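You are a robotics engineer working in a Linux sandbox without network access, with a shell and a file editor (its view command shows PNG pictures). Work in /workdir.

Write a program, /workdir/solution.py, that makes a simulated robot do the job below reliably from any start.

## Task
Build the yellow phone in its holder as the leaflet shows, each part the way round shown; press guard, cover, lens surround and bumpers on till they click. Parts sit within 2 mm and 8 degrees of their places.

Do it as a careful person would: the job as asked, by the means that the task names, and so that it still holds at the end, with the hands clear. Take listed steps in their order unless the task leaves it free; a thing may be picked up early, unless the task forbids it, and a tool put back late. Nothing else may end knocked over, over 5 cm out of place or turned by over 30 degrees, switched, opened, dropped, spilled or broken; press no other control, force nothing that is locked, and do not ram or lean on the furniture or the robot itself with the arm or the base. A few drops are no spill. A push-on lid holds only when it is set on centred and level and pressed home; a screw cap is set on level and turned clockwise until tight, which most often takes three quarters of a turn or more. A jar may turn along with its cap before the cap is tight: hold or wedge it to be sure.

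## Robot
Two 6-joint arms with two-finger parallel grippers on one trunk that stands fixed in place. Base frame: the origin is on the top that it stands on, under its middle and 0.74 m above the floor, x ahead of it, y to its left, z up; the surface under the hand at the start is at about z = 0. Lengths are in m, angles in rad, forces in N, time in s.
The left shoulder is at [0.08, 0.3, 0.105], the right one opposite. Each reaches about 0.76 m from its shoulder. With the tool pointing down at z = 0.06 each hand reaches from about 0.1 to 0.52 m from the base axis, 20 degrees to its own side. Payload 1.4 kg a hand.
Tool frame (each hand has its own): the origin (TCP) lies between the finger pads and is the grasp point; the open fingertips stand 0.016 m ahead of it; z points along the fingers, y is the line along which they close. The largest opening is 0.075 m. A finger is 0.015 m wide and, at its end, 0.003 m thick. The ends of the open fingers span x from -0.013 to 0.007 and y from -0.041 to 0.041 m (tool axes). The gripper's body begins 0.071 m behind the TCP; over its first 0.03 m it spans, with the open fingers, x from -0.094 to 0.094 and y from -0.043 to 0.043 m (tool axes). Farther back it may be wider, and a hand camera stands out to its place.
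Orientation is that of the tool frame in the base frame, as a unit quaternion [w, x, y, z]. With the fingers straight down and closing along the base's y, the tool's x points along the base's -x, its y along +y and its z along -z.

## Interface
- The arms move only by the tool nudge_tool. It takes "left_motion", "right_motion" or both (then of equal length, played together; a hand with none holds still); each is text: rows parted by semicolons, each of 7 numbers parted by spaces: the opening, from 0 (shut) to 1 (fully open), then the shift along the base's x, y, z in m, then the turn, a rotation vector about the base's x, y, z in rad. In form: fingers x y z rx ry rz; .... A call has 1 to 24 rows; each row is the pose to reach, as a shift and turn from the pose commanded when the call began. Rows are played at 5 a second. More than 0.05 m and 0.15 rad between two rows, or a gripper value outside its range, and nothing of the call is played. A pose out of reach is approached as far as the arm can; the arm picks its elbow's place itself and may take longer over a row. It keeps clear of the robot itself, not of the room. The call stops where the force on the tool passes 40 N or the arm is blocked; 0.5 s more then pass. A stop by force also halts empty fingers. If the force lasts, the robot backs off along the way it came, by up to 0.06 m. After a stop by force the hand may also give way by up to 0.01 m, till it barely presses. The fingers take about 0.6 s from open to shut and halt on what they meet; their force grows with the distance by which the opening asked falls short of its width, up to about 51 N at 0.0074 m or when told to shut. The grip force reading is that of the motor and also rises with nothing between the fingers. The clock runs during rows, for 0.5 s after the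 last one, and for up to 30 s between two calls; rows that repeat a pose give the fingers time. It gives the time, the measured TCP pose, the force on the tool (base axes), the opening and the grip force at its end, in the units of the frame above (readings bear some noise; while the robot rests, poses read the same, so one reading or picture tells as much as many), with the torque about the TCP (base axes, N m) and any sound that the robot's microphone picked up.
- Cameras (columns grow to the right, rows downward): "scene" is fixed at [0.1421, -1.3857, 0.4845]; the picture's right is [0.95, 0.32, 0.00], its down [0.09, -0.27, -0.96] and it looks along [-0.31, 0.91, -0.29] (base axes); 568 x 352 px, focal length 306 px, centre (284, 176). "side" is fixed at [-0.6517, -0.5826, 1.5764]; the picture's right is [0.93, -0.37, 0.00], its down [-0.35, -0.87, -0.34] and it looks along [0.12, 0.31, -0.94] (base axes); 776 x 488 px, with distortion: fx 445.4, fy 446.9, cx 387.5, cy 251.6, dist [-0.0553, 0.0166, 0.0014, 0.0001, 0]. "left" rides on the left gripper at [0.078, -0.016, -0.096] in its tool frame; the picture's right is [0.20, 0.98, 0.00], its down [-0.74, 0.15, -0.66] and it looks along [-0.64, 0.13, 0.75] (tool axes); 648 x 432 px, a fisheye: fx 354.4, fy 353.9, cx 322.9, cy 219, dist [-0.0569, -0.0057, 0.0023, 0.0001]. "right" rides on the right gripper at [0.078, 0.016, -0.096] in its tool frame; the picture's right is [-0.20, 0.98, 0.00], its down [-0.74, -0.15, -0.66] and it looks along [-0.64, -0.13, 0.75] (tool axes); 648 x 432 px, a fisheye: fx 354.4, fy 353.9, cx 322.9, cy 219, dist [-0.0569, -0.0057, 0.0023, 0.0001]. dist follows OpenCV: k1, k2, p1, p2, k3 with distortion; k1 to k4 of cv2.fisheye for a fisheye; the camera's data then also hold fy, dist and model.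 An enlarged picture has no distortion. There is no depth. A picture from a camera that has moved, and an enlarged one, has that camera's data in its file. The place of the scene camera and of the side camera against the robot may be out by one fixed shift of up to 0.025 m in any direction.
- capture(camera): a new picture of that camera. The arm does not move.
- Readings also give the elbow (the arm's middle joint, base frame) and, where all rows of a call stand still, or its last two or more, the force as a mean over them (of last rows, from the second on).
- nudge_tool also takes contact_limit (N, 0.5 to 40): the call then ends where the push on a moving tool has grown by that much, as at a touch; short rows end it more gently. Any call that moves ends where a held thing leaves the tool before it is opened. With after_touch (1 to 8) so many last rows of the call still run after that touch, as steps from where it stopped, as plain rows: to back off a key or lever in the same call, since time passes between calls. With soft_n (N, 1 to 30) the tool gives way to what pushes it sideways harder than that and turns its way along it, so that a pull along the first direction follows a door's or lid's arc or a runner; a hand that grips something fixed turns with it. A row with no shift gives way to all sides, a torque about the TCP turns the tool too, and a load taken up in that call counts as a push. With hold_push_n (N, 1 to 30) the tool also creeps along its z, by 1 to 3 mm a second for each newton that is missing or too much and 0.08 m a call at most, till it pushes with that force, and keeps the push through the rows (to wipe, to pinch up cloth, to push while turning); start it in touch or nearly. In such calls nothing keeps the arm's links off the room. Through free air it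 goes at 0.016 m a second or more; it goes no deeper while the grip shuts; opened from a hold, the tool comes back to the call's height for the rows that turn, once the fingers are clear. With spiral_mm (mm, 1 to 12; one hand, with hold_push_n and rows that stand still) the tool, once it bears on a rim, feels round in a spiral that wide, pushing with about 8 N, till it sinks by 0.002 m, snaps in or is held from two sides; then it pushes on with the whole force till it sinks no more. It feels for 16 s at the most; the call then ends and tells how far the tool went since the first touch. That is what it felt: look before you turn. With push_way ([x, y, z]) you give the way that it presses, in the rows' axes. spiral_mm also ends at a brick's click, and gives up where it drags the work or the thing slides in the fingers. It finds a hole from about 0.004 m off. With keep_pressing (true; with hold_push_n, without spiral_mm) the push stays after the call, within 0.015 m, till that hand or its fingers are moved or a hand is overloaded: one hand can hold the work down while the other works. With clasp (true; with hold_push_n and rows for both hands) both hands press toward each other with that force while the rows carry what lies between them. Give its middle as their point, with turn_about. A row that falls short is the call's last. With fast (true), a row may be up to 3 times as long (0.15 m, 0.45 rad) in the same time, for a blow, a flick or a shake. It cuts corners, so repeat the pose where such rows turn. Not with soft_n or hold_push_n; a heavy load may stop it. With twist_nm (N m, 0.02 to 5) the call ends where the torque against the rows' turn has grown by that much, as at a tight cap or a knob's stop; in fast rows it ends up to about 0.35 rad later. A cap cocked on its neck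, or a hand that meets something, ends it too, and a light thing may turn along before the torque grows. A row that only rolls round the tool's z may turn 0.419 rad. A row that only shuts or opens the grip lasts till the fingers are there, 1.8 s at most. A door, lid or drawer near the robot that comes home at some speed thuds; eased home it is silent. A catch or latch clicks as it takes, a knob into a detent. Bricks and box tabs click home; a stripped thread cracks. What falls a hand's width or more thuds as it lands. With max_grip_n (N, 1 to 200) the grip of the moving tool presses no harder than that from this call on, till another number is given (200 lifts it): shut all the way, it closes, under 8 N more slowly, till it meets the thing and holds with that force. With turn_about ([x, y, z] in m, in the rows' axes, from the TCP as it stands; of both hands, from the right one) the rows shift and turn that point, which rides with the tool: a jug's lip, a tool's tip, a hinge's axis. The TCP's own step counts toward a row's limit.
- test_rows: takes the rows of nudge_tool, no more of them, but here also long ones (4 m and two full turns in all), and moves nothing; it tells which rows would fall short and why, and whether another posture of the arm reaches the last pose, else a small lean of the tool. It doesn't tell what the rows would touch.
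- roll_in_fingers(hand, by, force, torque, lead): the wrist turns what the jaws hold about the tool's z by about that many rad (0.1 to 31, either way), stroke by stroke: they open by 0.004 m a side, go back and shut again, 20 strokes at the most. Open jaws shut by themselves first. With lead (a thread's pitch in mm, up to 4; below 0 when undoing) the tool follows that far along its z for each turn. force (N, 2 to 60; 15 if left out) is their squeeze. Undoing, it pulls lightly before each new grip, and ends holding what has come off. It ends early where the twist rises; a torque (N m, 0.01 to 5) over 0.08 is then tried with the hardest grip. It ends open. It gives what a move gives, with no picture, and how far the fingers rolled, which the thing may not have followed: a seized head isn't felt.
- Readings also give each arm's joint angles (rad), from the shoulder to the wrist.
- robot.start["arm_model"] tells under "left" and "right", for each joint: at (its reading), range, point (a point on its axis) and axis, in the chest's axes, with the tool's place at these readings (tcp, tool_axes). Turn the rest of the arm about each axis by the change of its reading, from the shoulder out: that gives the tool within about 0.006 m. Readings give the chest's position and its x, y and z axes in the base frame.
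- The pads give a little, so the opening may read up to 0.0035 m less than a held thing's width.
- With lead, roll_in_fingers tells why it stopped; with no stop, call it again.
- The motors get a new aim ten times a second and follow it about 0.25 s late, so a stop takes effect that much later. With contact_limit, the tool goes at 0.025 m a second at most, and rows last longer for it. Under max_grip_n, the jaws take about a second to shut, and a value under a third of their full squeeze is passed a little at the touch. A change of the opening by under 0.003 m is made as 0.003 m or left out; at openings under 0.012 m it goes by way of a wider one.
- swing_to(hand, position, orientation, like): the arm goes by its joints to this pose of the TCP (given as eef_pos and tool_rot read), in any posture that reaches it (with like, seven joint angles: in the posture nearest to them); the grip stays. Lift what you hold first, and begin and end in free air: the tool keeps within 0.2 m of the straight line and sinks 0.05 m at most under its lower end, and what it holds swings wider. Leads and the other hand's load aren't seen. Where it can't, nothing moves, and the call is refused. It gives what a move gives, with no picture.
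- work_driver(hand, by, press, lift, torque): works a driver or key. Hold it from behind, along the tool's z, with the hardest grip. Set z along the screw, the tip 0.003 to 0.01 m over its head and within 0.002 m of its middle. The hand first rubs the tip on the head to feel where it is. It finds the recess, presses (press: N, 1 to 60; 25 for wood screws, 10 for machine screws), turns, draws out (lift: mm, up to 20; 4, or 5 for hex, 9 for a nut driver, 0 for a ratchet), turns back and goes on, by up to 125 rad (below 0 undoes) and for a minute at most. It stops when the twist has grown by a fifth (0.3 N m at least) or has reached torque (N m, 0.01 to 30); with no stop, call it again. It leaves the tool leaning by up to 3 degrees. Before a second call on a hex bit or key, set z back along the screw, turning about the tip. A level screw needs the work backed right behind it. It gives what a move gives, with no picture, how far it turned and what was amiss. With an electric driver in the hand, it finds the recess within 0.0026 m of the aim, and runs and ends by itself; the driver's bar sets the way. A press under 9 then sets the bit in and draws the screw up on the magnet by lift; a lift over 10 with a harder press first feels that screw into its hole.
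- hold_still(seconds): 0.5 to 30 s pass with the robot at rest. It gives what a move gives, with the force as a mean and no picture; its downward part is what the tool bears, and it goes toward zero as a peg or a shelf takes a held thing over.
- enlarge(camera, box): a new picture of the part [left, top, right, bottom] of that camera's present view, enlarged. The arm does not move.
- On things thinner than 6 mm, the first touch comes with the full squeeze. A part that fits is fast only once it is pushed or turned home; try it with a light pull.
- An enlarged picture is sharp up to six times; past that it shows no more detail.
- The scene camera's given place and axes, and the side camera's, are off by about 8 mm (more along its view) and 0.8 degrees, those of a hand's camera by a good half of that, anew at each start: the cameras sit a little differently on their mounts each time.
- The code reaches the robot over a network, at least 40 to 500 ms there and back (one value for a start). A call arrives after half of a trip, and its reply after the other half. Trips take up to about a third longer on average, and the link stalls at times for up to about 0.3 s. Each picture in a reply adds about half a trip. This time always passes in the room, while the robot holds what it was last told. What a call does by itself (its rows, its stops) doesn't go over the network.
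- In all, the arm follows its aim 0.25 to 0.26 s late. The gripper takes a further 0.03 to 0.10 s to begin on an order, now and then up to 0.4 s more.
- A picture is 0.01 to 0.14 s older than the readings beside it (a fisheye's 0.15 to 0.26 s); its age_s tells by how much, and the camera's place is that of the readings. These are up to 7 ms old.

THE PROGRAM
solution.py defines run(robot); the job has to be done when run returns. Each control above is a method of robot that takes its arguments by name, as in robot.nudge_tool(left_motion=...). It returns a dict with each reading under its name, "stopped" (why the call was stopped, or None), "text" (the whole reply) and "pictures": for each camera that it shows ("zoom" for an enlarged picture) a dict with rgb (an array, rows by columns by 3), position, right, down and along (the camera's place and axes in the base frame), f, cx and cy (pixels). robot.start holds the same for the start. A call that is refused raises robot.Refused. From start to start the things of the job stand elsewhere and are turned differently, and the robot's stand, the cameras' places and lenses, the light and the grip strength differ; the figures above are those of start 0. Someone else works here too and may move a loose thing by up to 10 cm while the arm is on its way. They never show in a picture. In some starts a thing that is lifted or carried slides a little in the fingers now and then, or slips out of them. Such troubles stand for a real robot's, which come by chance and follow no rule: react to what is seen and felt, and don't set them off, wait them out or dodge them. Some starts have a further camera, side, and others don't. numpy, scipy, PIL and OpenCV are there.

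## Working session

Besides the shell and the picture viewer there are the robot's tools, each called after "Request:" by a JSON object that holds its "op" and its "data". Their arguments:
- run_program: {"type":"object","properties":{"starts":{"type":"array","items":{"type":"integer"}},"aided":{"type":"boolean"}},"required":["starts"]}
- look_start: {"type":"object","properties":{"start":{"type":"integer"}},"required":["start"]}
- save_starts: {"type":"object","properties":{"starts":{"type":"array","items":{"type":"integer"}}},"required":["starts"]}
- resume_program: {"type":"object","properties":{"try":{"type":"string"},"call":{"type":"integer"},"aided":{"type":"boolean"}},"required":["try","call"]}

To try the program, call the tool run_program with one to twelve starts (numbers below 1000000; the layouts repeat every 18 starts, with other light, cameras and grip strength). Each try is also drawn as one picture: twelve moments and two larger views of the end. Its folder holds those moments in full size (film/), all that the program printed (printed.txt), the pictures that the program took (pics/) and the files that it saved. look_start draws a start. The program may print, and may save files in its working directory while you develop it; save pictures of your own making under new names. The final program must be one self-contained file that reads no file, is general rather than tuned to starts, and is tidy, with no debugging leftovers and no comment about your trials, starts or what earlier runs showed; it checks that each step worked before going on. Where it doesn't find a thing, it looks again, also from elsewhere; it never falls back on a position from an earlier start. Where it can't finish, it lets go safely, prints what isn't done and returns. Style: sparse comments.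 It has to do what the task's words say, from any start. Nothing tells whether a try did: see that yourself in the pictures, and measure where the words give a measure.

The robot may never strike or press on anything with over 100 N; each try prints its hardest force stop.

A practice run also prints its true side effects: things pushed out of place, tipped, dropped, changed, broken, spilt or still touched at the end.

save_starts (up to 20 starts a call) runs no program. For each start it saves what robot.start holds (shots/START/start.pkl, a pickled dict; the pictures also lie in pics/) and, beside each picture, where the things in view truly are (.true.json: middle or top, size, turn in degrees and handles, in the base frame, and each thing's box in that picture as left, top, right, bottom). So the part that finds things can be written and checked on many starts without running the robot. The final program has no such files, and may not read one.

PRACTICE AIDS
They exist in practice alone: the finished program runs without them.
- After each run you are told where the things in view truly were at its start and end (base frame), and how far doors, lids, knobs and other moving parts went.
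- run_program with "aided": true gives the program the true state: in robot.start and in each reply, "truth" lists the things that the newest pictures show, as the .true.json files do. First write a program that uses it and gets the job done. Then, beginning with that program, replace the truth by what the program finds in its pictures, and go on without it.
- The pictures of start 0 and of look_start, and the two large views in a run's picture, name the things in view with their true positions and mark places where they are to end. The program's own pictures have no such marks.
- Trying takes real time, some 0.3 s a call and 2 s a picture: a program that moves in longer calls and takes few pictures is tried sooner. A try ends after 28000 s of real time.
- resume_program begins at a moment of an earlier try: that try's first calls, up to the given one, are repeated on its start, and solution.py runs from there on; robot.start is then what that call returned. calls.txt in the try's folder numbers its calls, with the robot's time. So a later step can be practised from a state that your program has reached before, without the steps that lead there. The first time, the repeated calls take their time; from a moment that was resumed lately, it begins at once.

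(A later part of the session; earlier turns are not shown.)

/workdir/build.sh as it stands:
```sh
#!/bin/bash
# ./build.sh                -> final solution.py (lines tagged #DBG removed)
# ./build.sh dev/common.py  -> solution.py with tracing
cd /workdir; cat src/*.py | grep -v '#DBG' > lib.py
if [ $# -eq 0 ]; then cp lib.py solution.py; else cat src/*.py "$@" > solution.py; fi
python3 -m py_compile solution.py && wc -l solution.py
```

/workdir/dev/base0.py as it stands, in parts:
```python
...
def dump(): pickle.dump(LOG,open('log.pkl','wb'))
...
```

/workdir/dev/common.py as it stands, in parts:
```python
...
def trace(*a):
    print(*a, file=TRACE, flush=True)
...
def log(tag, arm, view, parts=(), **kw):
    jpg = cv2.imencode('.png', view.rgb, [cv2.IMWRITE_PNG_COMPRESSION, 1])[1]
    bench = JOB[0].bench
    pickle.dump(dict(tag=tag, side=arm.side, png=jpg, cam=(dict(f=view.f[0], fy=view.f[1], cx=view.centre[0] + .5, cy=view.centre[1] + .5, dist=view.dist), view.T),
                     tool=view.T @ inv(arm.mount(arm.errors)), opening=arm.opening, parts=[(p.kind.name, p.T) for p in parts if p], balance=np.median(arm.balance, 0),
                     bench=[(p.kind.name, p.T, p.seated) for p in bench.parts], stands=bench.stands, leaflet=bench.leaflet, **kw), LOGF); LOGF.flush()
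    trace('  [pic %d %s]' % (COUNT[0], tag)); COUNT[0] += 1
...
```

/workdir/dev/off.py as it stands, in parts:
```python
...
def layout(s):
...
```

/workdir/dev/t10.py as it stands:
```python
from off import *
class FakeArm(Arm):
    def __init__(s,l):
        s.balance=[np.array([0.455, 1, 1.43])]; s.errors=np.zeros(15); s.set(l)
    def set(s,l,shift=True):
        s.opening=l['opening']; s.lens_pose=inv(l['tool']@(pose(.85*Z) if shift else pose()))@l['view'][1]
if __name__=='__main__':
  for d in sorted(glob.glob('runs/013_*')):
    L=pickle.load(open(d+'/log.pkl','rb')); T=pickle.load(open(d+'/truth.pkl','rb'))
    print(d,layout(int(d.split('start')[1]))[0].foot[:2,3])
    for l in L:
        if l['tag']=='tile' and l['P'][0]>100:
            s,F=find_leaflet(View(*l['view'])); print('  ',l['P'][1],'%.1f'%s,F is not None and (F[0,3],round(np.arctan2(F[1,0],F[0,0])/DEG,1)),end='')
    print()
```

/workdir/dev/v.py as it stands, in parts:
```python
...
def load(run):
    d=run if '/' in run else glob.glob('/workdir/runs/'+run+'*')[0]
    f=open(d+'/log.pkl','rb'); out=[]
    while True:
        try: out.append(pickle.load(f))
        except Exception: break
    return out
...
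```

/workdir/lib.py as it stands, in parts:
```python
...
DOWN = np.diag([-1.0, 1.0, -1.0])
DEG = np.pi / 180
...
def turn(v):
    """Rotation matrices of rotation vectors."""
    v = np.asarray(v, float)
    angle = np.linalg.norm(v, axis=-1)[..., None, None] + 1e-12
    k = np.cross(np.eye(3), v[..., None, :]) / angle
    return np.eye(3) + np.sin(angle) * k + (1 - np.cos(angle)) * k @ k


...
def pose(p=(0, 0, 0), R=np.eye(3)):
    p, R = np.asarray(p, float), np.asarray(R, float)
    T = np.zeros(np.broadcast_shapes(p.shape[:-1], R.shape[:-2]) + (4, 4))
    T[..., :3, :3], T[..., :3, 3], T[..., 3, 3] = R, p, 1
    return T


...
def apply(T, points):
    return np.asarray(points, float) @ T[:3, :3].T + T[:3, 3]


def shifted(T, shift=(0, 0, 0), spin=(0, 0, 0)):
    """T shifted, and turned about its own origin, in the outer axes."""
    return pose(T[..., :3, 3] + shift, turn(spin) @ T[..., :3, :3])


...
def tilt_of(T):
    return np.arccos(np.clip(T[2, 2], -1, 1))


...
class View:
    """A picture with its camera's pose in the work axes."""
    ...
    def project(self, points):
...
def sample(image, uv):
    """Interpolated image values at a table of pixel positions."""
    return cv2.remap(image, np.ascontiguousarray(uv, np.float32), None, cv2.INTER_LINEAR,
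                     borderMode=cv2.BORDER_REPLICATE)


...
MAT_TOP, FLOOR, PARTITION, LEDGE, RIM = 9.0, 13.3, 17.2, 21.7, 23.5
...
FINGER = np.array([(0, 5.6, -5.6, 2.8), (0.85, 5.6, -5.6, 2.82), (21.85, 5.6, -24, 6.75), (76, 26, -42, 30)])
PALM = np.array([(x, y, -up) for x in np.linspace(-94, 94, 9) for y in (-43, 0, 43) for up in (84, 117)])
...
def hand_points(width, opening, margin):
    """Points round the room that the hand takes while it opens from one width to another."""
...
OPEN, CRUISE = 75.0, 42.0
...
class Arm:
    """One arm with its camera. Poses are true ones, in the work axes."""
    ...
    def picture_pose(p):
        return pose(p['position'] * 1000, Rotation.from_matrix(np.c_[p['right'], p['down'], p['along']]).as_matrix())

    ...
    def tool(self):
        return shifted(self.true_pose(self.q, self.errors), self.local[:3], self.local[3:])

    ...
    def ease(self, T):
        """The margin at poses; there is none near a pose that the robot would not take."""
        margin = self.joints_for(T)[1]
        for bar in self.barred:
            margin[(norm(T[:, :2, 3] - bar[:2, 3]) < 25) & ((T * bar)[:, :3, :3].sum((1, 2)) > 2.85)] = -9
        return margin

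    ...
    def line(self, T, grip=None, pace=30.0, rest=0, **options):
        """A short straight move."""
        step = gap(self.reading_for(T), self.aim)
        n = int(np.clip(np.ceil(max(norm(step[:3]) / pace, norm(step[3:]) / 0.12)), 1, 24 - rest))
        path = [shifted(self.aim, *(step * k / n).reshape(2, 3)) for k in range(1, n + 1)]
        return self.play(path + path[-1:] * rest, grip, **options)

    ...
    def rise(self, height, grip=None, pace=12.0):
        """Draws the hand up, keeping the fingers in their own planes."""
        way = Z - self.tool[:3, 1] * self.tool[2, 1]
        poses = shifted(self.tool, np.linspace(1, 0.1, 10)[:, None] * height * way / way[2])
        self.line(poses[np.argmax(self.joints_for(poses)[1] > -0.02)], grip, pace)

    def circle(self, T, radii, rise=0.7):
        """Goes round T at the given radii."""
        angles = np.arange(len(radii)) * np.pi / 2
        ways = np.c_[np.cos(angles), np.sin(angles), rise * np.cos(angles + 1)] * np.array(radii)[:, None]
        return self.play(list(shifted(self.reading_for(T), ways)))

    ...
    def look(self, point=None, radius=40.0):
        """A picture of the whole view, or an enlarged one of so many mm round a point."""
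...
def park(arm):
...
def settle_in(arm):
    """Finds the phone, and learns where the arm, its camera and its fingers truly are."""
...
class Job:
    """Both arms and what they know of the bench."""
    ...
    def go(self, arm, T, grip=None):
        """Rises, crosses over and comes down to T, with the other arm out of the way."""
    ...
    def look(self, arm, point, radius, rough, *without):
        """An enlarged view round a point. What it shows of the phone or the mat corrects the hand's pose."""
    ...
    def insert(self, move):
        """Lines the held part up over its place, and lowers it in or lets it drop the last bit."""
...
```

```bash
cd /workdir; cat dev/common.py dev/late.py dev/p.py dev/v.py dev/ed.py dev/t7.py; ls runs | tail -20; ls shots
```

```text
import pickle, time, traceback
np.set_printoptions(precision=2, suppress=True, linewidth=220)
TRACE = open('trace.txt', 'w'); LOGF = open('log.pkl', 'wb'); COUNT = [0, 0]; T0 = time.time()
def trace(*a):
    print(*a, file=TRACE, flush=True)
def describe(p):
    if p is None: return 'none'
    return '%s %s t%.0f y%.0f w%.0f sh%.2f su%.2f' % (p.kind.name, p.middle.round(1), tilt_of(p.T) / DEG, np.arctan2(p.T[1, 0], p.T[0, 0]) / DEG, p.worth, p.share, p.support)
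def log(tag, arm, view, parts=(), **kw):
    jpg = cv2.imencode('.png', view.rgb, [cv2.IMWRITE_PNG_COMPRESSION, 1])[1]
    bench = JOB[0].bench
    pickle.dump(dict(tag=tag, side=arm.side, png=jpg, cam=(dict(f=view.f[0], fy=view.f[1], cx=view.centre[0] + .5, cy=view.centre[1] + .5, dist=view.dist), view.T),
                     tool=view.T @ inv(arm.mount(arm.errors)), opening=arm.opening, parts=[(p.kind.name, p.T) for p in parts if p], balance=np.median(arm.balance, 0),
                     bench=[(p.kind.name, p.T, p.seated) for p in bench.parts], stands=bench.stands, leaflet=bench.leaflet, **kw), LOGF); LOGF.flush()
    trace('  [pic %d %s]' % (COUNT[0], tag)); COUNT[0] += 1
_play = Arm.play
def _traced_play(self, path, grip=None, **options):
    whole = 'slip'
    try:
        whole = _play(self, path, grip, **options)
        return whole
    finally:
        off = gap(path[-1], self.read)
        extra = [l for l in self.reply['text'].split('\n') if l and not l.startswith(('left_', 'right_', 'chest', 'clock', 'left joints', 'right joints', 'stops so far'))]
        trace('.%.0f' % self.reply['clock'], self.side[0], len(path), options or '', self.tool[:3, 3].round(1), 'off', off[:3].round(1), (off[3:] / DEG).round(1), 'F', self.force, 'op %.1f' % self.opening,
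              '' if whole is True else 'BROKEN', extra or '')
Arm.play = _traced_play
JOB = []
_init = Job.__init__
def _job_init(self, robot):
    _init(self, robot); JOB.append(self)
Job.__init__ = _job_init
_run = run
def run(robot):
    try:
        _run(robot)
    except Exception:
        trace(traceback.format_exc()); raise
    finally:
        trace('END real %.0f s, cpu %.0f s' % (time.time() - T0, time.process_time()))
_install = Job.install
def _some(self, kind, place):
    if kind in (COVER, SURROUND, BUMPER): _install(self, kind, place)
Job.install = _some
"""compact per-part report: dev/p.py RUNPREFIX"""
import sys,glob,re
for d in sorted(glob.glob('/workdir/runs/'+sys.argv[1]+'*')):
    print('##',d.split('/')[-1]); line=''; clock='0'; prev=''
    def nums(s): return [float(x) for x in re.findall(r'-?\d+\.?\d*(?:e-?\d+)?',s)]
    for l in open(d+'/trace.txt'):
        l=l.rstrip()
        if l.startswith('.'):
            clock=l.split()[0][1:]
            if 'BROKEN' in l: line+=' BROKEN'+('(F)' if 'force' in l else '(R)' if 'reach' in l else '')
            if 'snap' in l: line+=' SNAP'
            if 'thud' in l: line+=' THUD'
        elif l.startswith('====='):
            if line: print(line)
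            m=re.match(r'===== (.*) (left|right) (final|relay) cost (\S+) hold (\[.*?\]) tilts (\S+) (\S+) (\S+)',l)
            line='%s %s %s %s c%s t%.0f/%.0f w%.0f'%(clock,m[1].split()[0 if m[1][:2] in('lo','bl','la','se','po') else -1][:6],m[2][0],m[3][0],m[4],float(m[6]),float(m[7]),float(m[8]))
        elif l.startswith('  miss'):
            n=nums(l)
            line+=' g' if len(n)==3 else ' m%.1f'%(n[0]**2+n[1]**2)**.5
        elif l.startswith('  held'): n=nums(l); line+=' h%+.1f'%(n[0]-n[1])
        elif l.startswith('  slide'):
            n=nums(l)[-6:]; s,r=sum(x*x for x in n[:3])**.5,sum(x*x for x in n[3:])**.5
            if s>1.2 or r>3: line+=' SLIDE%.1f/%.0f'%(s,r)
        elif l.startswith('  down'): line+=' '+l.strip().split(' | ')[0].replace(' ','')
        elif l.startswith('  drop'): line+=' d%.1f'%nums(l)[0]
        elif l.startswith('  left'):
            n=nums(l)[-6:]; line+=' L(%.1f %.1f %.1f t%.0f y%.0f)'%(*n[:3],(n[3]**2+n[4]**2)**.5,n[5])
        elif l.startswith('  pressed'): n=nums(l); line+=' P%d:%.1f'%(n[0],n[1])
        elif l.startswith('!!!'): line+=' !!'+l[4:60]
        elif 'JAMMED' in l: line+=' JAMMED'
        elif 'search]' in l: line+=' s' if not line.endswith('s') else 's'
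        elif l.startswith(('END','Traceback')) or 'Error' in l: line+=' '+clock+' '+l
    print(line)
"""dev/v.py RUN cols size i[:half[:raw]] ... -> pics/a.jpg"""
import sys, pickle, glob; sys.path[:0]=['/workdir','/workdir/dev']
import cv2, numpy as np
from lib import *
from draw import *
def load(run):
    d=run if '/' in run else glob.glob('/workdir/runs/'+run+'*')[0]
    f=open(d+'/log.pkl','rb'); out=[]
    while True:
        try: out.append(pickle.load(f))
        except Exception: break
    return out
K={k.name:k for k in KINDS}
def view_of(e):
    c=dict(e['cam'][0]); c['rgb']=cv2.imdecode(e['png'],1)
    return View(c,e['cam'][1])
if __name__=='__main__':
    L=load(sys.argv[1]); ims=[]; S=int(sys.argv[3])
    args=[]
    for a in sys.argv[4:]:
        p=a.split(':')
        if '-' in p[0]:
            lo,hi=p[0].split('-'); args+=[[str(i)]+p[1:] for i in range(int(lo),int(hi)+1)]
        else: args.append(p)
    for p in args:
        e=L[int(p[0])]; v=view_of(e)
        items=[(K[n],T,(0,255,0)) for n,T in e['parts']]
        half=float(p[1]) if len(p)>1 and p[1] else None
        centre=None
        if half:
            centre=apply(items[0][1],items[0][0].middle) if items else e.get('P',e['tool'][:3,3])
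        elif e['tag'] in('tile','search'): items+=[(K[n],T,(255,0,255)) for n,T,_ in e['bench']]
        if len(p)>2: items=[]
        ims.append(overlay(v,items,centre,half,S,'%s %s %s'%(p[0],e['tag'],e['side'][0])))
    sheet(ims,int(sys.argv[2]))
def sub(path, old, new, count=1):
    path='/workdir/src/'+path if '/' not in path else path
    s=open(path).read()
    assert old in s, (path, old[:70])
    open(path,'w').write(s.replace(old,new,count))
def between(path, a, b, new):
    path='/workdir/src/'+path if '/' not in path else path
    s=open(path).read(); i=s.index(a); j=s.index(b,i) if b else len(s)
    open(path,'w').write(s[:i]+new+s[j:])
from off import *
for s in map(int,sys.argv[1:]):
    bench,arms,F=layout(s); out=[]; t0=time.time()
    for kind in ORDER:
        ps=[p for p in bench.parts if p.kind is kind and not p.seated]
        if not ps: out.append(kind.name[:4]+':none'); continue
        p=ps[0]; place=kind.places[sum(q.seated and q.kind is kind for q in bench.parts)]; o=kind.name[:4]+(':' if p.tilt<3 else '(%d):'%p.tilt)
        for k in range(5):
            pl=Planner(arms,bench,p,place); m=pl.plan(p)
            if not m: o+='--'; break
            o+='%s%.1f/d%.1f/t%d,%d'%(m.arm.side[0],m.cost,m.drop(pl.relief),(np.pi-tilt_of(p.T@inv(m.hold)))/DEG,(np.pi-tilt_of(m.goal@inv(m.hold)))/DEG)
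            if m.final: break
            o+='>'; up=max(sum(sides_of(Part(kind,m.goal)),[]),key=lambda u:u@m.goal[2,:3])
            p.T=pose(m.goal[:3,3],Rotation.align_vectors([Z],[m.goal[:3,:3]@up])[0].as_matrix()@m.goal[:3,:3]); p.T[2,3]+=MAT_TOP-p.bottom
        out.append(o); p.T=place; p.seated=True
    print(s,F[:2],'%.0fs'%(time.time()-t0),' '.join(out),flush=True)
009_start1
009_start2
010_start1
011_start1
012_start1
013_start12
013_start14
013_start15
013_start16
013_start6
014_start1
014_start4
015_start1
016_start1
017_start16
018_start1
018_start4
019_start12
019_start16
019_start2
0
1
10
11
12
13
14
15
16
17
2
3
4
5
6
7
8
9
```

```bash
cd /workdir; cat dev/off.py dev/draw.py; ls start0/pics shots/12 shots/12/pics runs/019_start16; cat dev/e11.py
```

```text
import sys,pickle,glob,time; sys.path.insert(0,'/workdir')
from lib import *
np.set_printoptions(precision=2,suppress=True,linewidth=200)
ORDER=KINDS+[BUMPER]*3
NAMES={'logic':LOGIC,'blue camera':BLUE,'large':LARGE,'earpiece':EARPIECE,'selfie':SELFIE,'port':PORT,'loudsp':SPEAKER,'motor':MOTOR,'guard':GUARD,'battery':BATTERY,'back cover':COVER,'surround':SURROUND,'bumper':BUMPER}
def truth(d):
    T=pickle.load(open(d+'/truth.pkl','rb')); F=np.array(T['yellow phone frame']['centre'])*(1000,1000,0); out=[]
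    for t in T.values():
        for k,kind in NAMES.items():
            if k in t['name'] and 'centre' in t and t['centre'][2]>0:
                c=np.array(t['centre'])*1000-F; z=t['foot_top_z'][0]*1000
                out.append((kind,pose((c[0],c[1],z),turn(Z*(t['yaw']+90)*DEG)),t['tilt'],c))
    return out
import json,types
def layout(s):
    T={}
    for f in glob.glob(f'shots/{s}/pics/*.true.json'):
        for t in json.load(open(f))['things']:
            if 'centre' in t: T[t['name']+str(t['centre'])]=t
    for f in glob.glob(f'runs/013_start{s}/truth.pkl'):
        for t in pickle.load(open(f,'rb')).values():
            if 'centre' in t: T[t['name']+str(t['centre'])]=t
    for t in T.values():
        for k,o in (('logic',(80,135)),('guard',(80,205)),('back cover',(110,0)),('port',(-5,-170)),('frame',(0,0))):
            if k in t['name']: F=np.r_[np.array(t['centre'][:2])*1000-o,0]
    bench=Bench(); foot=pose((200,0,0))
    for t in T.values():
        c=np.array(t['centre'])*1000-F
        if 'leaflet' in t['name']: foot=pose((c[0]-96.5,c[1],0))
        for k,kind in NAMES.items():
            if k in t['name']:
                z=t['foot_top_z'][0]*1000; P=Part(kind,pose((c[0],c[1],z),turn(Z*(t['yaw']+90)*DEG))); P.tilt=t['tilt']
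                if t['tilt']>3:
                    R=turn(Z*(t['yaw']+90)*DEG)@turn(X*t['tilt']*DEG); P.T=pose(c-R[:,2]*kind.size[2]/2,R); P.T[2,3]+=max(z,0)-P.bottom
                bench.parts.append(P)
                if z>14: bench.add_stand(P)
    bench.add_leaflet(foot); bench.foot=foot
    robot=types.SimpleNamespace(start=pickle.load(open(f'shots/{s}/start.pkl','rb')))
    arms=[Arm(robot,x,bench.fixed) for x in ('left','right')]
    for a in arms: a.base=pose(-F)
    return bench,arms,F
import cv2, numpy as np
def overlay(view, items, centre=None, half=None, S=300, label=''):
    """items: list of (kind, T, colour)"""
    im=view.rgb[...,::-1]
    if centre is not None:
        c=view.project(np.asarray(centre,float)); h=half*view.pixels_per_mm(np.asarray(centre,float))
    else: c=np.array(im.shape[1::-1])/2; h=max(im.shape[:2])/2
    k=S/(2*h); M=np.array([[-k,0,S/2+k*c[0]],[0,-k,S/2+k*c[1]]])
    out=cv2.warpAffine(cv2.GaussianBlur(im,(0,0),max(.01,.4/k)) if k<1 else np.ascontiguousarray(im),M,(S,S),flags=cv2.INTER_CUBIC)
    for kind,T,col in items:
        for u in view.project(kind.shape.visible_edges(T,view.eye)[0]):
            p=M@np.r_[u,1]
            if 0<=p[0]<S and 0<=p[1]<S: cv2.circle(out,(int(p[0]*8),int(p[1]*8)),6,col,-1,cv2.LINE_AA,3)
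    cv2.putText(out,label,(4,14),0,0.45,(0,255,255),1)
    return out
def sheet(a,cols,name='/workdir/pics/a.jpg'):
    a=list(a)
    while len(a)%cols: a.append(a[0]*0)
    cv2.imwrite(name,np.vstack([np.hstack(a[i:i+cols]) for i in range(0,len(a),cols)]),[1,88])
runs/019_start16:
calls.txt
film
film.png
log.pkl
pics
printed.txt
solution.py
trace.txt

shots/12:
pics
start.pkl

shots/12/pics:
000_left.json
000_left.png
000_left.true.json
000_right.json
000_right.png
000_right.true.json
000_scene.json
000_scene.png
000_scene.true.json
000_side.json
000_side.png
000_side.true.json

start0/pics:
000_left.json
000_left.png
000_right.json
000_right.png
000_scene.json
000_scene.png
000_side.json
000_side.png
def run(robot):
    b = Bench(); L, R = [Arm(robot, s, b.fixed) for s in ('left', 'right')]
    out = []
    def test(a, T):
        s = gap(T @ inv(TIP), a.aim @ inv(TIP)) / [1000, 1000, 1000, 1, 1, 1]
        up = s + (0, 0, .05, 0, 0, 0)
        r = robot.test_rows(**{a.side + '_motion': ';'.join('0.3 ' + ' '.join('%.5f' % v for v in k) for k in (up, s))})
        out.append((a.side, T, r['text']))
        return r['text']
    def go(a, T):
        n = 12; st = gap(T, a.aim); a.play([shifted(a.aim, *(st * k / n).reshape(2, 3)) for k in range(1, n + 1)])
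    def at(a, p, lean, roll, side=0):
        w = np.array(p) - a.chain.points[0]
        return pose(p, turn(Z * np.arctan2(w[1], w[0])) @ turn(-Y * lean) @ turn(X * side) @ turn(Z * roll) @ DOWN)
    go(L, pose((240, 420, 150), turn(Z * .6) @ DOWN))
    first = True
    for roll in (0, 1.57, -1.57, 1.9):
        go(R, at(R, (250, -200, 80), 0, roll * .5)); go(R, at(R, (250, -200, 80), 0, roll))
        for r in (70, 85, 100, 115):
            for lean in (0.3, 0, -0.3, -0.6):
                t = test(R, at(R, (60 + r * .8, -300 + r * .6, 2), lean, roll))
                if first: print(t); first = False
        go(R, at(R, (250, -200, 80), 0, roll * .5)); go(R, at(R, (250, -200, 80), 0, 0))
    for parkpose in ((240, -420, 150, -.6), (80, -520, 150, -1.45)):
        go(R, pose((240, -420, 150), turn(Z * -.6) @ DOWN)); go(R, pose(parkpose[:3], turn(Z * parkpose[3]) @ DOWN))
        go(L, pose((300, 150, 120), turn(Z * -.5) @ DOWN))
        for roll in (0, 1.57, -1.57):
            go(L, at(L, (250, -100, 80), .2, roll * .5)); go(L, at(L, (250, -100, 80), .2, roll))
            for p in ((138, -241, 2), (149, -238, 2), (170, -200, 2), (100, -190, 2)):
                for lean in (.35, .6):
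                    test(L, at(L, p, lean, roll))
            go(L, at(L, (250, -100, 80), .2, roll * .5)); go(L, at(L, (250, -100, 80), .2, 0))
        go(L, pose((300, 150, 120), turn(Z * -.5) @ DOWN))
    pickle.dump(out, open('out.pkl', 'wb'))
```

View /workdir/start0/pics/000_side.png

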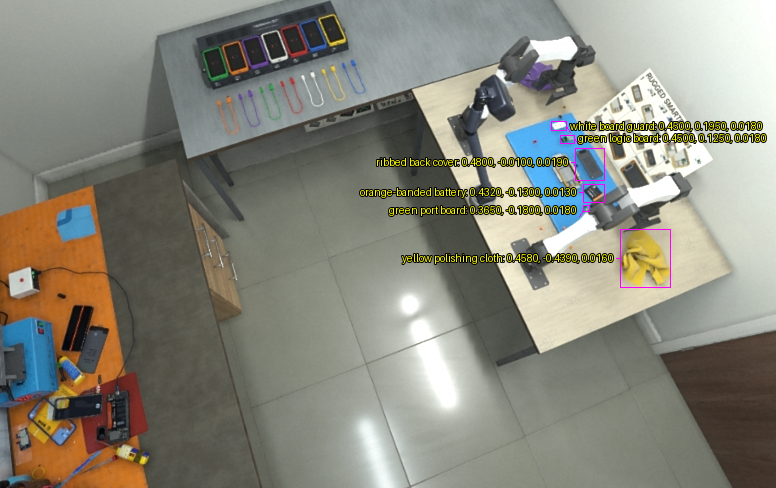

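```bash
cd /workdir; cat > dev/e12.py <<'EOF'
def run(robot):
    job = Job(robot); L, R = job.arms
    park(L); park(R)
    settle_in(R)
    for k, roll in enumerate((0, np.pi / 2)):
        job.go(R, R.base @ pose((330, -280, 100), turn(Z * roll) @ DOWN), 30 if k == 0 else OPEN)
        p = robot.start['pictures']['scene']; v = View(p, Arm.picture_pose(p))
        c = v.project(R.read[:3, 3] + 60 * Z)
        z = robot.enlarge(camera='scene', box=[int(c[0] - 45), int(c[1] - 35), int(c[0] + 45), int(c[1] + 35)])['pictures']['zoom']
        pickle.dump((z, R.read), open('zoom%d.pkl' % k, 'wb'))
    spot = np.array([-10., -225, MAT_TOP])
    way = spot - apply(R.base, R.chain.points[0]); bearing = turn(Z * np.arctan2(way[1], way[0]))
    for tilt in (0, 16, 24, 32, 39, 44, -16, -24, -32, -39, -44):
        T = pose(spot, bearing @ turn(-Y * tilt * DEG) @ DOWN)
        if R.ease(T[None])[0] < 0.02:
            T = pose(spot + bearing @ (-90, 0, 0), T[:3, :3])
            if R.ease(T[None])[0] < 0.02:
                trace('tilt', tilt, 'no reach'); continue
        job.go(R, shifted(T, 25 * Z), 20)
        job.look(R, R.tool[:3, 3], 70, True)
        tips = hand_points(19.4, 20, 0)[:-len(PALM)]
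        for h in range(16, -14, -3):
            R.line(shifted(T, h * Z), pace=2, rest=1)
            if R.read[2, 3] - R.aim[2, 3] > 5:
                break
        log('touch', R, job.look(R, R.tool[:3, 3], 70, False))
        print('tilt', tilt, 'true', 180 - tilt_of(R.tool) / DEG, 'fingers over mat %.1f palm %.1f' % (apply(R.tool, tips)[:, 2].min() - MAT_TOP, apply(R.tool, PALM)[:, 2].min() - MAT_TOP), R.force, R.height_known)
        R.rise(25)
EOF
./build.sh dev/common.py dev/e12.py; python3 - <<'EOF'
import sys; sys.path.insert(0,'/workdir/dev')
from off import *
for s in range(18):
    b,a,F=layout(s); print(s,F[:2],[(p.kind.name[:5],p.T[:2,3].round()) for p in b.parts if p.T[1,3]<-150] if s in (1,4,2) else '')
EOF
grep -n "ground\|touched" runs/019_start16/trace.txt | head
```

```text
2011 solution.py
0 [370. -10.] 
1 [270.  40.] [('port ', array([  -5., -170.])), ('lens ', array([  95., -215.]))]
2 [370. -10.] [('port ', array([  -5., -170.])), ('lens ', array([  95., -215.])), ('bumpe', array([-118., -288.]))]
3 [370. -60.] 
4 [320.  40.] [('port ', array([  -5., -170.])), ('lens ', array([  95., -215.]))]
5 [370. -10.] 
6 [370. -10.] 
7 [370.  90.] 
8 [320.  90.] 
9 [370. -60.] 
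10 [270. -60.] 
11 [370. -10.] 
12 [370.  40.] 
13 [370. -10.] 
14 [320. -10.] 
15 [370.  90.] 
16 [ 370. -110.] 
17 [370.  90.] 
520:  ground -10.513871827807534
556:  ground -14.963247674625993
582:  ground -15.359802626668287
608:  ground -15.08609445873332
637:  ground -10.542305305416892
672:  ground -14.918599298521439
698:  ground -10.58437822526944
735:  ground -10.626677356857886
764:  ground -9.85989443553517
793:  ground -10.780821190333977
```

Request:
{"op": "run_program", "data": {"starts": [0]}}

```text
start 0: the program crashed; ended at 169 s after 157 calls; force stops 0; side effects: none; picture: runs/020_start0/film.png
truly, at the start (base frame, m): large camera module middle [0.479, 0.233, 0.013], turned 152.0 degrees; blue camera module middle [0.427, 0.002, 0.013], turned 84.0 degrees; selfie camera module middle [0.53, 0.277, 0.003], turned -36.0 degrees; red earpiece middle [0.319, 0.161, 0.012], turned 174.0 degrees; vibration motor middle [0.291, 0.067, 0.012], turned -114.0 degrees; black loudspeaker middle [0.534, -0.156, 0.013], turned -79.0 degrees; green port board middle [0.365, -0.18, 0.018], turned -90.0 degrees; green logic board middle [0.45, 0.125, 0.018], turned -90.0 degrees; orange-banded battery middle [0.432, -0.13, 0.013], turned 103.0 degrees; white board guard middle [0.45, 0.195, 0.018], turned -90.0 degrees; ribbed back cover middle [0.48, -0.01, 0.019], turned -90.0 degrees; silver lens surround middle [0.465, -0.225, 0.018], turned -90.0 degrees; orange corner bumper middle [0.257, -0.075, 0.012], turned 71.0 degrees; orange corner bumper middle [0.245, -0.223, 0.012], turned 120.0 degrees; orange corner bumper middle [0.238, -0.299, 0.003], turned -180.0 degrees; yellow polishing cloth middle [0.458, -0.439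, 0.016], its own corners [[0.453, -0.442, 0.001], [0.412, -0.531, 0.002], [0.473, -0.547, 0.009], [0.538, -0.322, 0.003]], 36% lying open
truly, at the end (base frame, m): large camera module middle [0.479, 0.233, 0.013], turned 152.0 degrees; blue camera module middle [0.427, 0.002, 0.013], turned 84.0 degrees; selfie camera module middle [0.53, 0.277, 0.003], turned -36.0 degrees; red earpiece middle [0.319, 0.161, 0.012], turned 174.0 degrees; vibration motor middle [0.291, 0.067, 0.012], turned -114.0 degrees; black loudspeaker middle [0.534, -0.156, 0.013], turned -79.0 degrees; green port board middle [0.365, -0.18, 0.018], turned -90.0 degrees; green logic board middle [0.45, 0.125, 0.018], turned -90.0 degrees; orange-banded battery middle [0.432, -0.13, 0.013], turned 103.0 degrees; white board guard middle [0.45, 0.195, 0.018], turned -90.0 degrees; ribbed back cover middle [0.48, -0.01, 0.019], turned -90.0 degrees; orange corner bumper middle [0.257, -0.075, 0.012], turned 71.0 degrees; orange corner bumper middle [0.166, -0.191, 0.003], turned -44.0 degrees; orange corner bumper middle [0.305, -0.183, 0.014], turned 168.0 degrees; orange corner bumper middle [0.238, -0.299, 0.003], turned -180.0 degrees; grey work board middle [0.42, -0.275, -0.156], turned -90.0 degrees
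tilt 0 true 0.34853765851588037 fingers over mat -0.1 palm 83.4 [-0.1 -0.6  6.6] True
tilt 16 true 16.03634714764442 fingers over mat 0.0 palm 56.3 [ 0.7 -1.1  4.4] True
tilt 24 true 24.298322244045238 fingers over mat 0.0 palm 40.1 [-2.1 -0.9  6.7] True
tilt 32 true 32.12846965199486 fingers over mat 0.2 palm 24.2 [-1.1 -1.   5.3] True
tilt 39 true 38.94286452276455 fingers over mat -0.0 palm 9.7 [-2.7 -1.1  7. ] False
tilt 44 true 44.66945723974905 fingers over mat -0.0 palm -2.5 [-2.5 -0.2  4.2] False
tilt -16 true 16.030635544999853 fingers over mat 0.4 palm 56.7 [0.6 0.6 3.5] True
tilt -24 true 24.088178279656773 fingers over mat 0.8 palm 41.4 [-0.7 -0.1  2.5] True
tilt -32 true 32.2943588581424 fingers over mat 1.2 palm 24.9 [0.  0.4 2.6] True
tilt -39 true 39.08464637246436 fingers over mat 3.5 palm 12.8 [-0.5  0.4  2.3] True
Traceback (most recent call last):
  File "solution.py", line 2002, in run
    job.go(R, shifted(T, 25 * Z), 20)
    ~~~~~~^^^^^^^^^^^^^^^^^^^^^^^^^^^
  File "solution.py", line 1554, in go
    arm.travel(shifted(T, max(CRUISE - T[2, 3], 0) * Z), grip, rest=0)
    ~~~~~~~~~~^^^^^^^^^^^^^^^^^^^^^^^^^^^^^^^^^^^^^^^^^^^^^^^^^^^^^^^^
  File "solution.py", line 658, in travel
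    self.bar(T)
    ~~~~~~~~^^^
  File "solution.py", line 600, in bar
    raise Trouble(f'the {self.side} hand did not get to {T[:3, 3].round()}')
<run_path>.Trouble: the right hand did not get to [ -98. -243.   42.]
```

```bash
cd /workdir; sed -n 495,525p runs/019_start16/trace.txt | cut -c1-220
```

```text
.760 r 4  [-22.6  61.9  30.6] off [ -1.2  -2.  -20.4] [-1.5  1.2 -0.1] F [ 0.8 -0.5  8.4] op 0.0  
.761 r 4  [-22.4  61.8  30.2] off [ -1.3  -1.9 -27.1] [-2.   1.3 -0.2] F [ 0.7 -0.2 10.4] op 0.0  
.763 r 4  [-22.4  62.5  29.2] off [ -1.3  -2.5 -33.1] [-2.2  1.2 -0.1] F [-0.2 -2.6 13.8] op 0.0  
.764 r 4  [-22.4  62.1  28.1] off [ -1.3  -2.1 -39. ] [-2.2  1.1 -0.1] F [ 1.4 -0.1 17.5] op 0.0  ['heard: snap']
.766 r 6  [-22.3  61.6  30.9] off [-1.3 -1.6 -4.5] [-0.5  0.1  0.1] F [-0.1 -0.4  2.5] op 0.0  
  pressed 0 0 True
.768 r 5  [-22.6  61.6  44.1] off [ 0.3 -0.2  2.9] [ 0.2 -0.4 -0. ] F [-0.1 -0.9 -1.3] op 0.0  
.771 r 8  [-212.8 -111.3   51.9] off [-0.4 -1.6 -0.7] [ 0.  -0.3  0.5] F [-0.5  0.1  0.3] op 75.0  
.772 r 2  [-212.9 -111.4   51.9] off [-0.3 -1.5 -0.7] [ 0.1 -0.4  0.4] F [-0.1  0.7 -0.7] op 75.0  
  rig 0.00 0 [ 0. -0. -0.] [ 0. -0.  0.] sd [3.  3.  2.5]
  inspect bumper [-232.7 -131.8    2.8] t0 y2 w234 sh0.76 su0.90
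  [pic 62 inspect]
===== bumper right final cost 4.9 hold [-7.12 -0.    1.28] tilts 39.000014515908305 39.003049867468405 10.45 20.45 [ 23.6 -60.   24.7]
.776 r 7  [-238.5 -131.6   42.8] off [ 1.1 -0.4 -0.8] [ 0.  -0.1 -0.4] F [2.  0.9 0. ] op 21.0  
.777 r 3  [-237.3 -131.4   24.8] off [-0.1 -0.6 -1.4] [-0.   0.1 -0.3] F [-0.5  0.8 -0.1] op 21.0  
  rig 0.00 0 [ 0.  0. -0.] [-0. -0.  0.] sd [3.  3.  2.5]
  track bumper [-234.7 -131.4    2.8] t0 y1 w252 sh0.74 su0.95 [-1.96  0.32 -0.  ] [-0.    0.   -0.74]
  [pic 63 track]
.782 r 16  [-239.6 -130.4   16.1] off [ 0.2 -1.2  0.1] [-0.  0.  0.] F [-0.2  0.5  0.1] op 21.0  
.786 r 16  [-239.7 -131.2   16.3] off [ 0.3 -0.4 -0.1] [-0. -0.  0.] F [ 1.4  0.2 -0.6] op 21.0  
  rig 0.00 0 [-0. -0. -0.] [ 0. -0. -0.] sd [1. 1. 1.]
  track bumper [-234.8 -131.5    2.8] t0 y2 w237 sh0.74 su0.91 [-0.12 -0.   -0.  ] [-0.01  0.    0.27]
  [pic 64 track]
.788 r 4  [-239.3 -130.9   13.6] off [-0.2 -0.6 -8.4] [-0.1  0.3  0.3] F [-0.5  1.   7.7] op 20.7  
.790 r 5  [-239.3 -130.7   14.5] off [ -0.1  -0.8 -16.1] [ 0.2 -0.5  0.2] F [ 1.3  0.3 14.4] op 20.7  
  ground -10.513871827807534
.794 r 16  [-239.5 -131.     5.5] off [ 0.  -0.6 -0.1] [-0.  -0.1 -0.2] F [0.5 0.4 0. ] op 21.0  
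.798 r 16  [-239.5 -131.5    5.4] off [ 0. -0.  0.] [-0.  -0.1 -0.1] F [ 0.4  0.9 -0.6] op 21.0  
  rig 0.00 0 [ 0.  0. -0.] [-0. -0.  0.] sd [1. 1. 1.]
  track bumper [-234.8 -130.5    2.8] t0 y2 w58 sh0.48 su0.35 [-0.05  0.95 -0.  ] [-0.    0.   -0.04]
  [pic 65 track]
```

```bash
cd /workdir; python3 - <<'EOF'
import sys,pickle; sys.path.insert(0,'/workdir')
from lib import *
ims=[]
for k in (0,1):
    z,T=pickle.load(open(f'runs/020_start0/zoom{k}.pkl','rb'))
    v=View(z,Arm.picture_pose(z)); im=z['rgb'][...,::-1].copy()
    im=np.clip((im/255.)**0.6*255,0,255).astype(np.uint8)
    for p in v.project(apply(T,hand_points(30 if k==0 else 75,30 if k==0 else 75,0))): cv2.circle(im,tuple(p.round().astype(int)),1,(0,0,255),-1)
    ims.append(im); print(im.shape)
cv2.imwrite('pics/a.jpg',np.hstack(ims))
EOF
```

```text
(352, 568, 3)
(352, 568, 3)
```

View /workdir/pics/a.jpg

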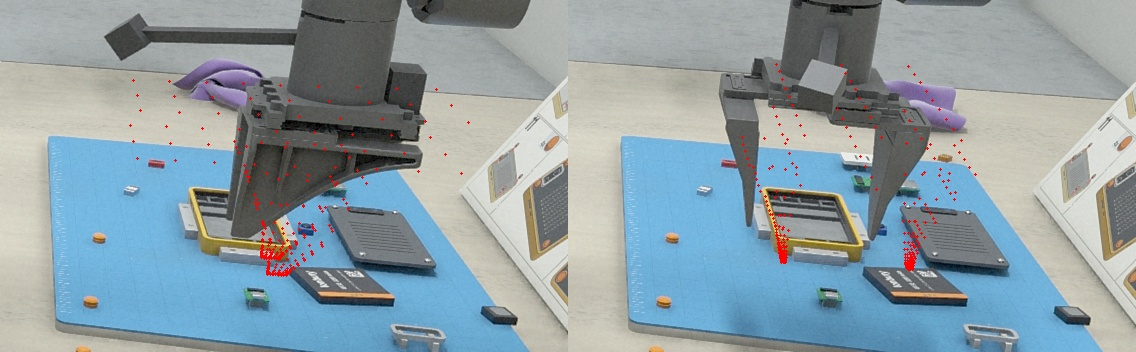

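```bash
cd /workdir; python3 - <<'EOF'
import sys,pickle; sys.path.insert(0,'/workdir')
from lib import *
z,T=pickle.load(open(f'runs/020_start0/zoom0.pkl','rb'))
v=View(z,Arm.picture_pose(z)); im=z['rgb'][...,::-1].copy()
im=np.clip((im/255.)**0.6*255,0,255).astype(np.uint8)
T=pose((330,-280,100),DOWN)
off=np.array([243,237])-v.project(apply(T,[0,-17,0]))
xs,us=np.meshgrid(np.arange(120,-125,-.25),np.arange(150,-15,-.25))
P=apply(T,np.stack([xs,-17+0*xs,-us],-1))
out=sample(im,v.project(P)+off).copy()
for x in range(120,-125,-20):
    cv2.line(out,((120-x)*4,0),((120-x)*4,700),(255,200,0),1); cv2.putText(out,str(x),((120-x)*4,650),0,.5,(0,0,255))
for u in range(140,-10,-20):
    cv2.line(out,(0,(150-u)*4),(1000,(150-u)*4),(255,200,0),1); cv2.putText(out,str(u),(0,(150-u)*4),0,.5,(0,0,255))
for up,f,b,t in FINGER:
    for x in (f,b): cv2.circle(out,(int((120-x)*4),int((150-up)*4)),3,(0,0,255),-1)
cv2.imwrite('pics/a.jpg',out)
EOF
```

```text
(no output)
```

View /workdir/pics/a.jpg

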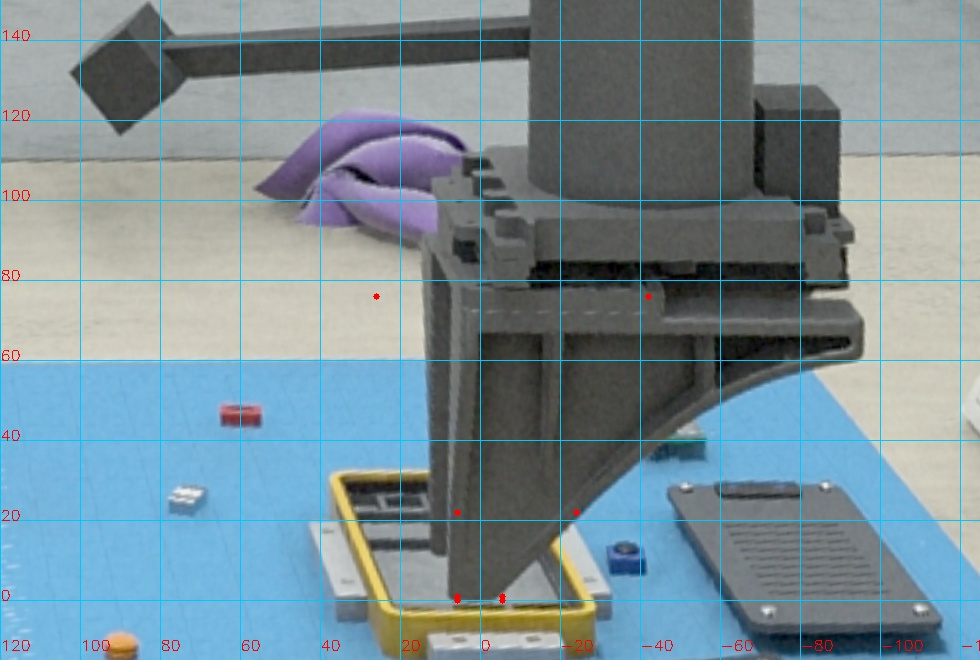

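```bash
cd /workdir; tail -qn1 runs/018*/trace.txt runs/019*/trace.txt; grep -n -A1 "inspect cover" runs/01[89]*/trace.txt | cut -c1-160; cat dev/t13.py dev/t15.py; nproc; free -g
```

```text
END real 1312 s, cpu 108 s
END real 1889 s, cpu 139 s
END real 1449 s, cpu 119 s
END real 840 s, cpu 75 s
END real 824 s, cpu 63 s
runs/018_start1/trace.txt:959:  inspect cover [109.7   0.3  18.7] t0 y-0 w7210 sh0.76 su0.71
runs/018_start1/trace.txt-960-  [pic 130 inspect]
--
runs/018_start4/trace.txt:928:  inspect cover [110.4  -0.   18.2] t0 y-0 w6713 sh0.71 su0.85
runs/018_start4/trace.txt-929-  [pic 119 inspect]
--
runs/019_start12/trace.txt:102:  inspect cover [110.2  -0.1  18.4] t0 y-180 w6607 sh0.71 su0.85
runs/019_start12/trace.txt-103-  [pic 17 inspect]
--
runs/019_start12/trace.txt:292:  inspect cover [-0.8  0.2 24.8] t1 y0 w1583 sh0.06 su0.78
runs/019_start12/trace.txt-293-  [pic 32 inspect]
--
runs/019_start12/trace.txt:324:  inspect cover [ 3.1  4.  15.8] t180 y-15 w1109 sh0.15 su0.24
runs/019_start12/trace.txt-325-  [pic 36 inspect]
--
runs/019_start12/trace.txt:329:  inspect cover [ 0.2  0.1 24.4] t180 y-14 w1580 sh0.09 su0.74
runs/019_start12/trace.txt-330-  [pic 37 inspect]
--
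runs/019_start12/trace.txt:380:  inspect cover [ -80.2 -128.2   11.4] t0 y-60 w8388 sh0.81 su0.84
runs/019_start12/trace.txt-381-  [pic 43 inspect]
--
runs/019_start16/trace.txt:104:  inspect cover [110.1   0.1  18.4] t0 y0 w7899 sh0.76 su0.88
runs/019_start16/trace.txt-105-  [pic 17 inspect]
--
runs/019_start2/trace.txt:108:  inspect cover [110.2  -0.1  18.3] t0 y-180 w6831 sh0.71 su0.87
runs/019_start2/trace.txt-109-  [pic 18 inspect]
--
runs/019_start2/trace.txt:171:  inspect cover [-99.    3.9  18.5] t0 y-119 w6598 sh0.74 su0.31
runs/019_start2/trace.txt-172-  [pic 26 inspect]
--
runs/019_start2/trace.txt:176:  inspect cover [-99.3   4.6  18.7] t11 y-119 w7570 sh0.69 su0.79
runs/019_start2/trace.txt-177-  [pic 27 inspect]
--
runs/019_start2/trace.txt:181:  inspect cover [-99.1   4.8  19.3] t11 y-119 w7738 sh0.74 su0.83
runs/019_start2/trace.txt-182-  [pic 28 inspect]
--
runs/019_start2/trace.txt:228:  inspect cover [-98.6 -45.   11.3] t0 y0 w8251 sh0.80 su0.82
runs/019_start2/trace.txt-229-  [pic 34 inspect]
from t10 import *
from draw import *
out=[]
for w in sys.argv[1:]:
    s,i=w.split(':'); i=int(i)
    d='runs/013_start'+s; L=pickle.load(open(d+'/log.pkl','rb')); tr=truth(d)
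    b=Bench(); b.add_leaflet(find_leaflet([View(*l['view']) for l in L if l['tag']=='tile']))
    l=L[i]; a=FakeArm(l); v=View(*l['view']); sg=Sight(v,a,b)
    k,T,tilt,c=min(tr,key=lambda t:norm(v.project(t[3])-324))
    p=sg.examine([q for q in KINDS if .6<q.radius/k.radius<1.6],c+(1.5,-1,0),5)[0]
    out.append(overlay(v,[(p.kind,p.T,(0,255,0))],c,20,300,w+' '+p.kind.name))
sheet(out,5)
from t10 import *
from draw import *
out=[]
for w in sys.argv[1:]:
    s,ii=w.split(':')
    d='runs/013_start'+s; L=pickle.load(open(d+'/log.pkl','rb')); tr=truth(d)
    b=Bench(); b.add_leaflet(find_leaflet([View(*l['view']) for l in L if l['tag']=='tile'])); S=[]; H=[]; t0=time.time()
    for i in map(int,ii.split(',')):
        l=L[i]; a=FakeArm(l); v=View(*l['view']); sg=Sight(v,a,b); S.append(sg)
        k,T,tilt,c=min(tr,key=lambda t:norm(v.project(t[3])-324))
        H+=sg.examine([q for q in KINDS if .6<q.radius/k.radius<1.6],c+(1.5,-1,0),5)[:6]
    fl=by_worth(agreed(S,H)); p=fl[0]
    print(w,k.name[:6],'t%d'%tilt,'->',p and '%s t%.0f w%.0f sh%.2f su%.2f err %s'%(p.kind.name[:6],tilt_of(p.T)/DEG,p.worth,p.share,p.support,p.middle-c),'|',' '.join('%s/%.0f/%.0f/%.2f'%(q.kind.name[:3],tilt_of(q.T)/DEG,q.worth,q.support) for q in fl[1:7]),'%.1fs'%(time.time()-t0))
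    out+=[overlay(sg.view,[(p.kind,p.T,(0,255,0))],c,20,250,w) for sg in S]
sheet(out,6)
2
               total        used        free      shared  buff/cache   available
Mem:               3           0           3           0           0           3
Swap:              0           0           0
```

```bash
cd /workdir; cat dev/t16.py dev/t17.py; python3 dev/v.py 019_start12 3 450 17:80 32:80 43:80
```

```text
from t10 import *
import itertools
S=[]
for s,ii in (('15',(8,9,10,11)),('6',(11,12,13,14)),('16',(8,))):
    d='runs/013_start'+s; L=pickle.load(open(d+'/log.pkl','rb')); tr=truth(d); b=Bench()
    for i in ii:
        l=L[i]; a=FakeArm(l); v=View(*l['view']); sg=Sight(v,a,b)
        k,T,tilt,c=min(tr,key=lambda t:norm(v.project(t[3])-324))
        S.append((sg,sg.examine([BLUE],c,4)[0].T))
L=pickle.load(open('runs/014_start1/log.pkl','rb'))
for i in (6,7):
    l=L[i]; S.append((Sight(View(*l['view']),FakeArm(l),Bench()),l['T']))
res=[]
for h,t,d in itertools.product((5.2,5.5,5.8,6.1,6.4),(1.7,2.0,2.3),(8.4,8.8,9.2)):
    k=Kind('b',[(0,0,0)],4,[Block((12,12),(0,h),NAVY,bevel=.3),disc(d,(h,h+t),DARK,bevel=.2)])
    f=[sg.judge(k,T,doubt_in(pose(),(1,1,.5),(1,1,3)),(1.2,.7,.4,.4)) for sg,T in S]
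    res.append((np.mean([p.support for p in f]),h,t,d,np.array([p.support for p in f])))
for r in sorted(res,key=lambda r:-r[0])[:6]: print(r)
print([r for r in res if r[1:4]==(6.4,1.7,8.4)])
from off import *
for s in (6,16,12,14,15):
    bench,arms,F=layout(s)
    print(s,F[:2],[(p.middle[:2]+F[:2]).round().tolist() for p in bench.parts if p.kind is BUMPER])
for s in (6,16):
    bench,arms,F=layout(s)
    for p in bench.parts:
        if p.kind is BUMPER and p.middle[0]+F[0]<200:
            fam=list(grasp_families(p,bench.relief(p))); first=np.array([f[0][0] for f in fam])
            print(s,p.middle+F,len(fam),[np.sort(a.joints_for(first)[1])[-3:] for a in arms])
```

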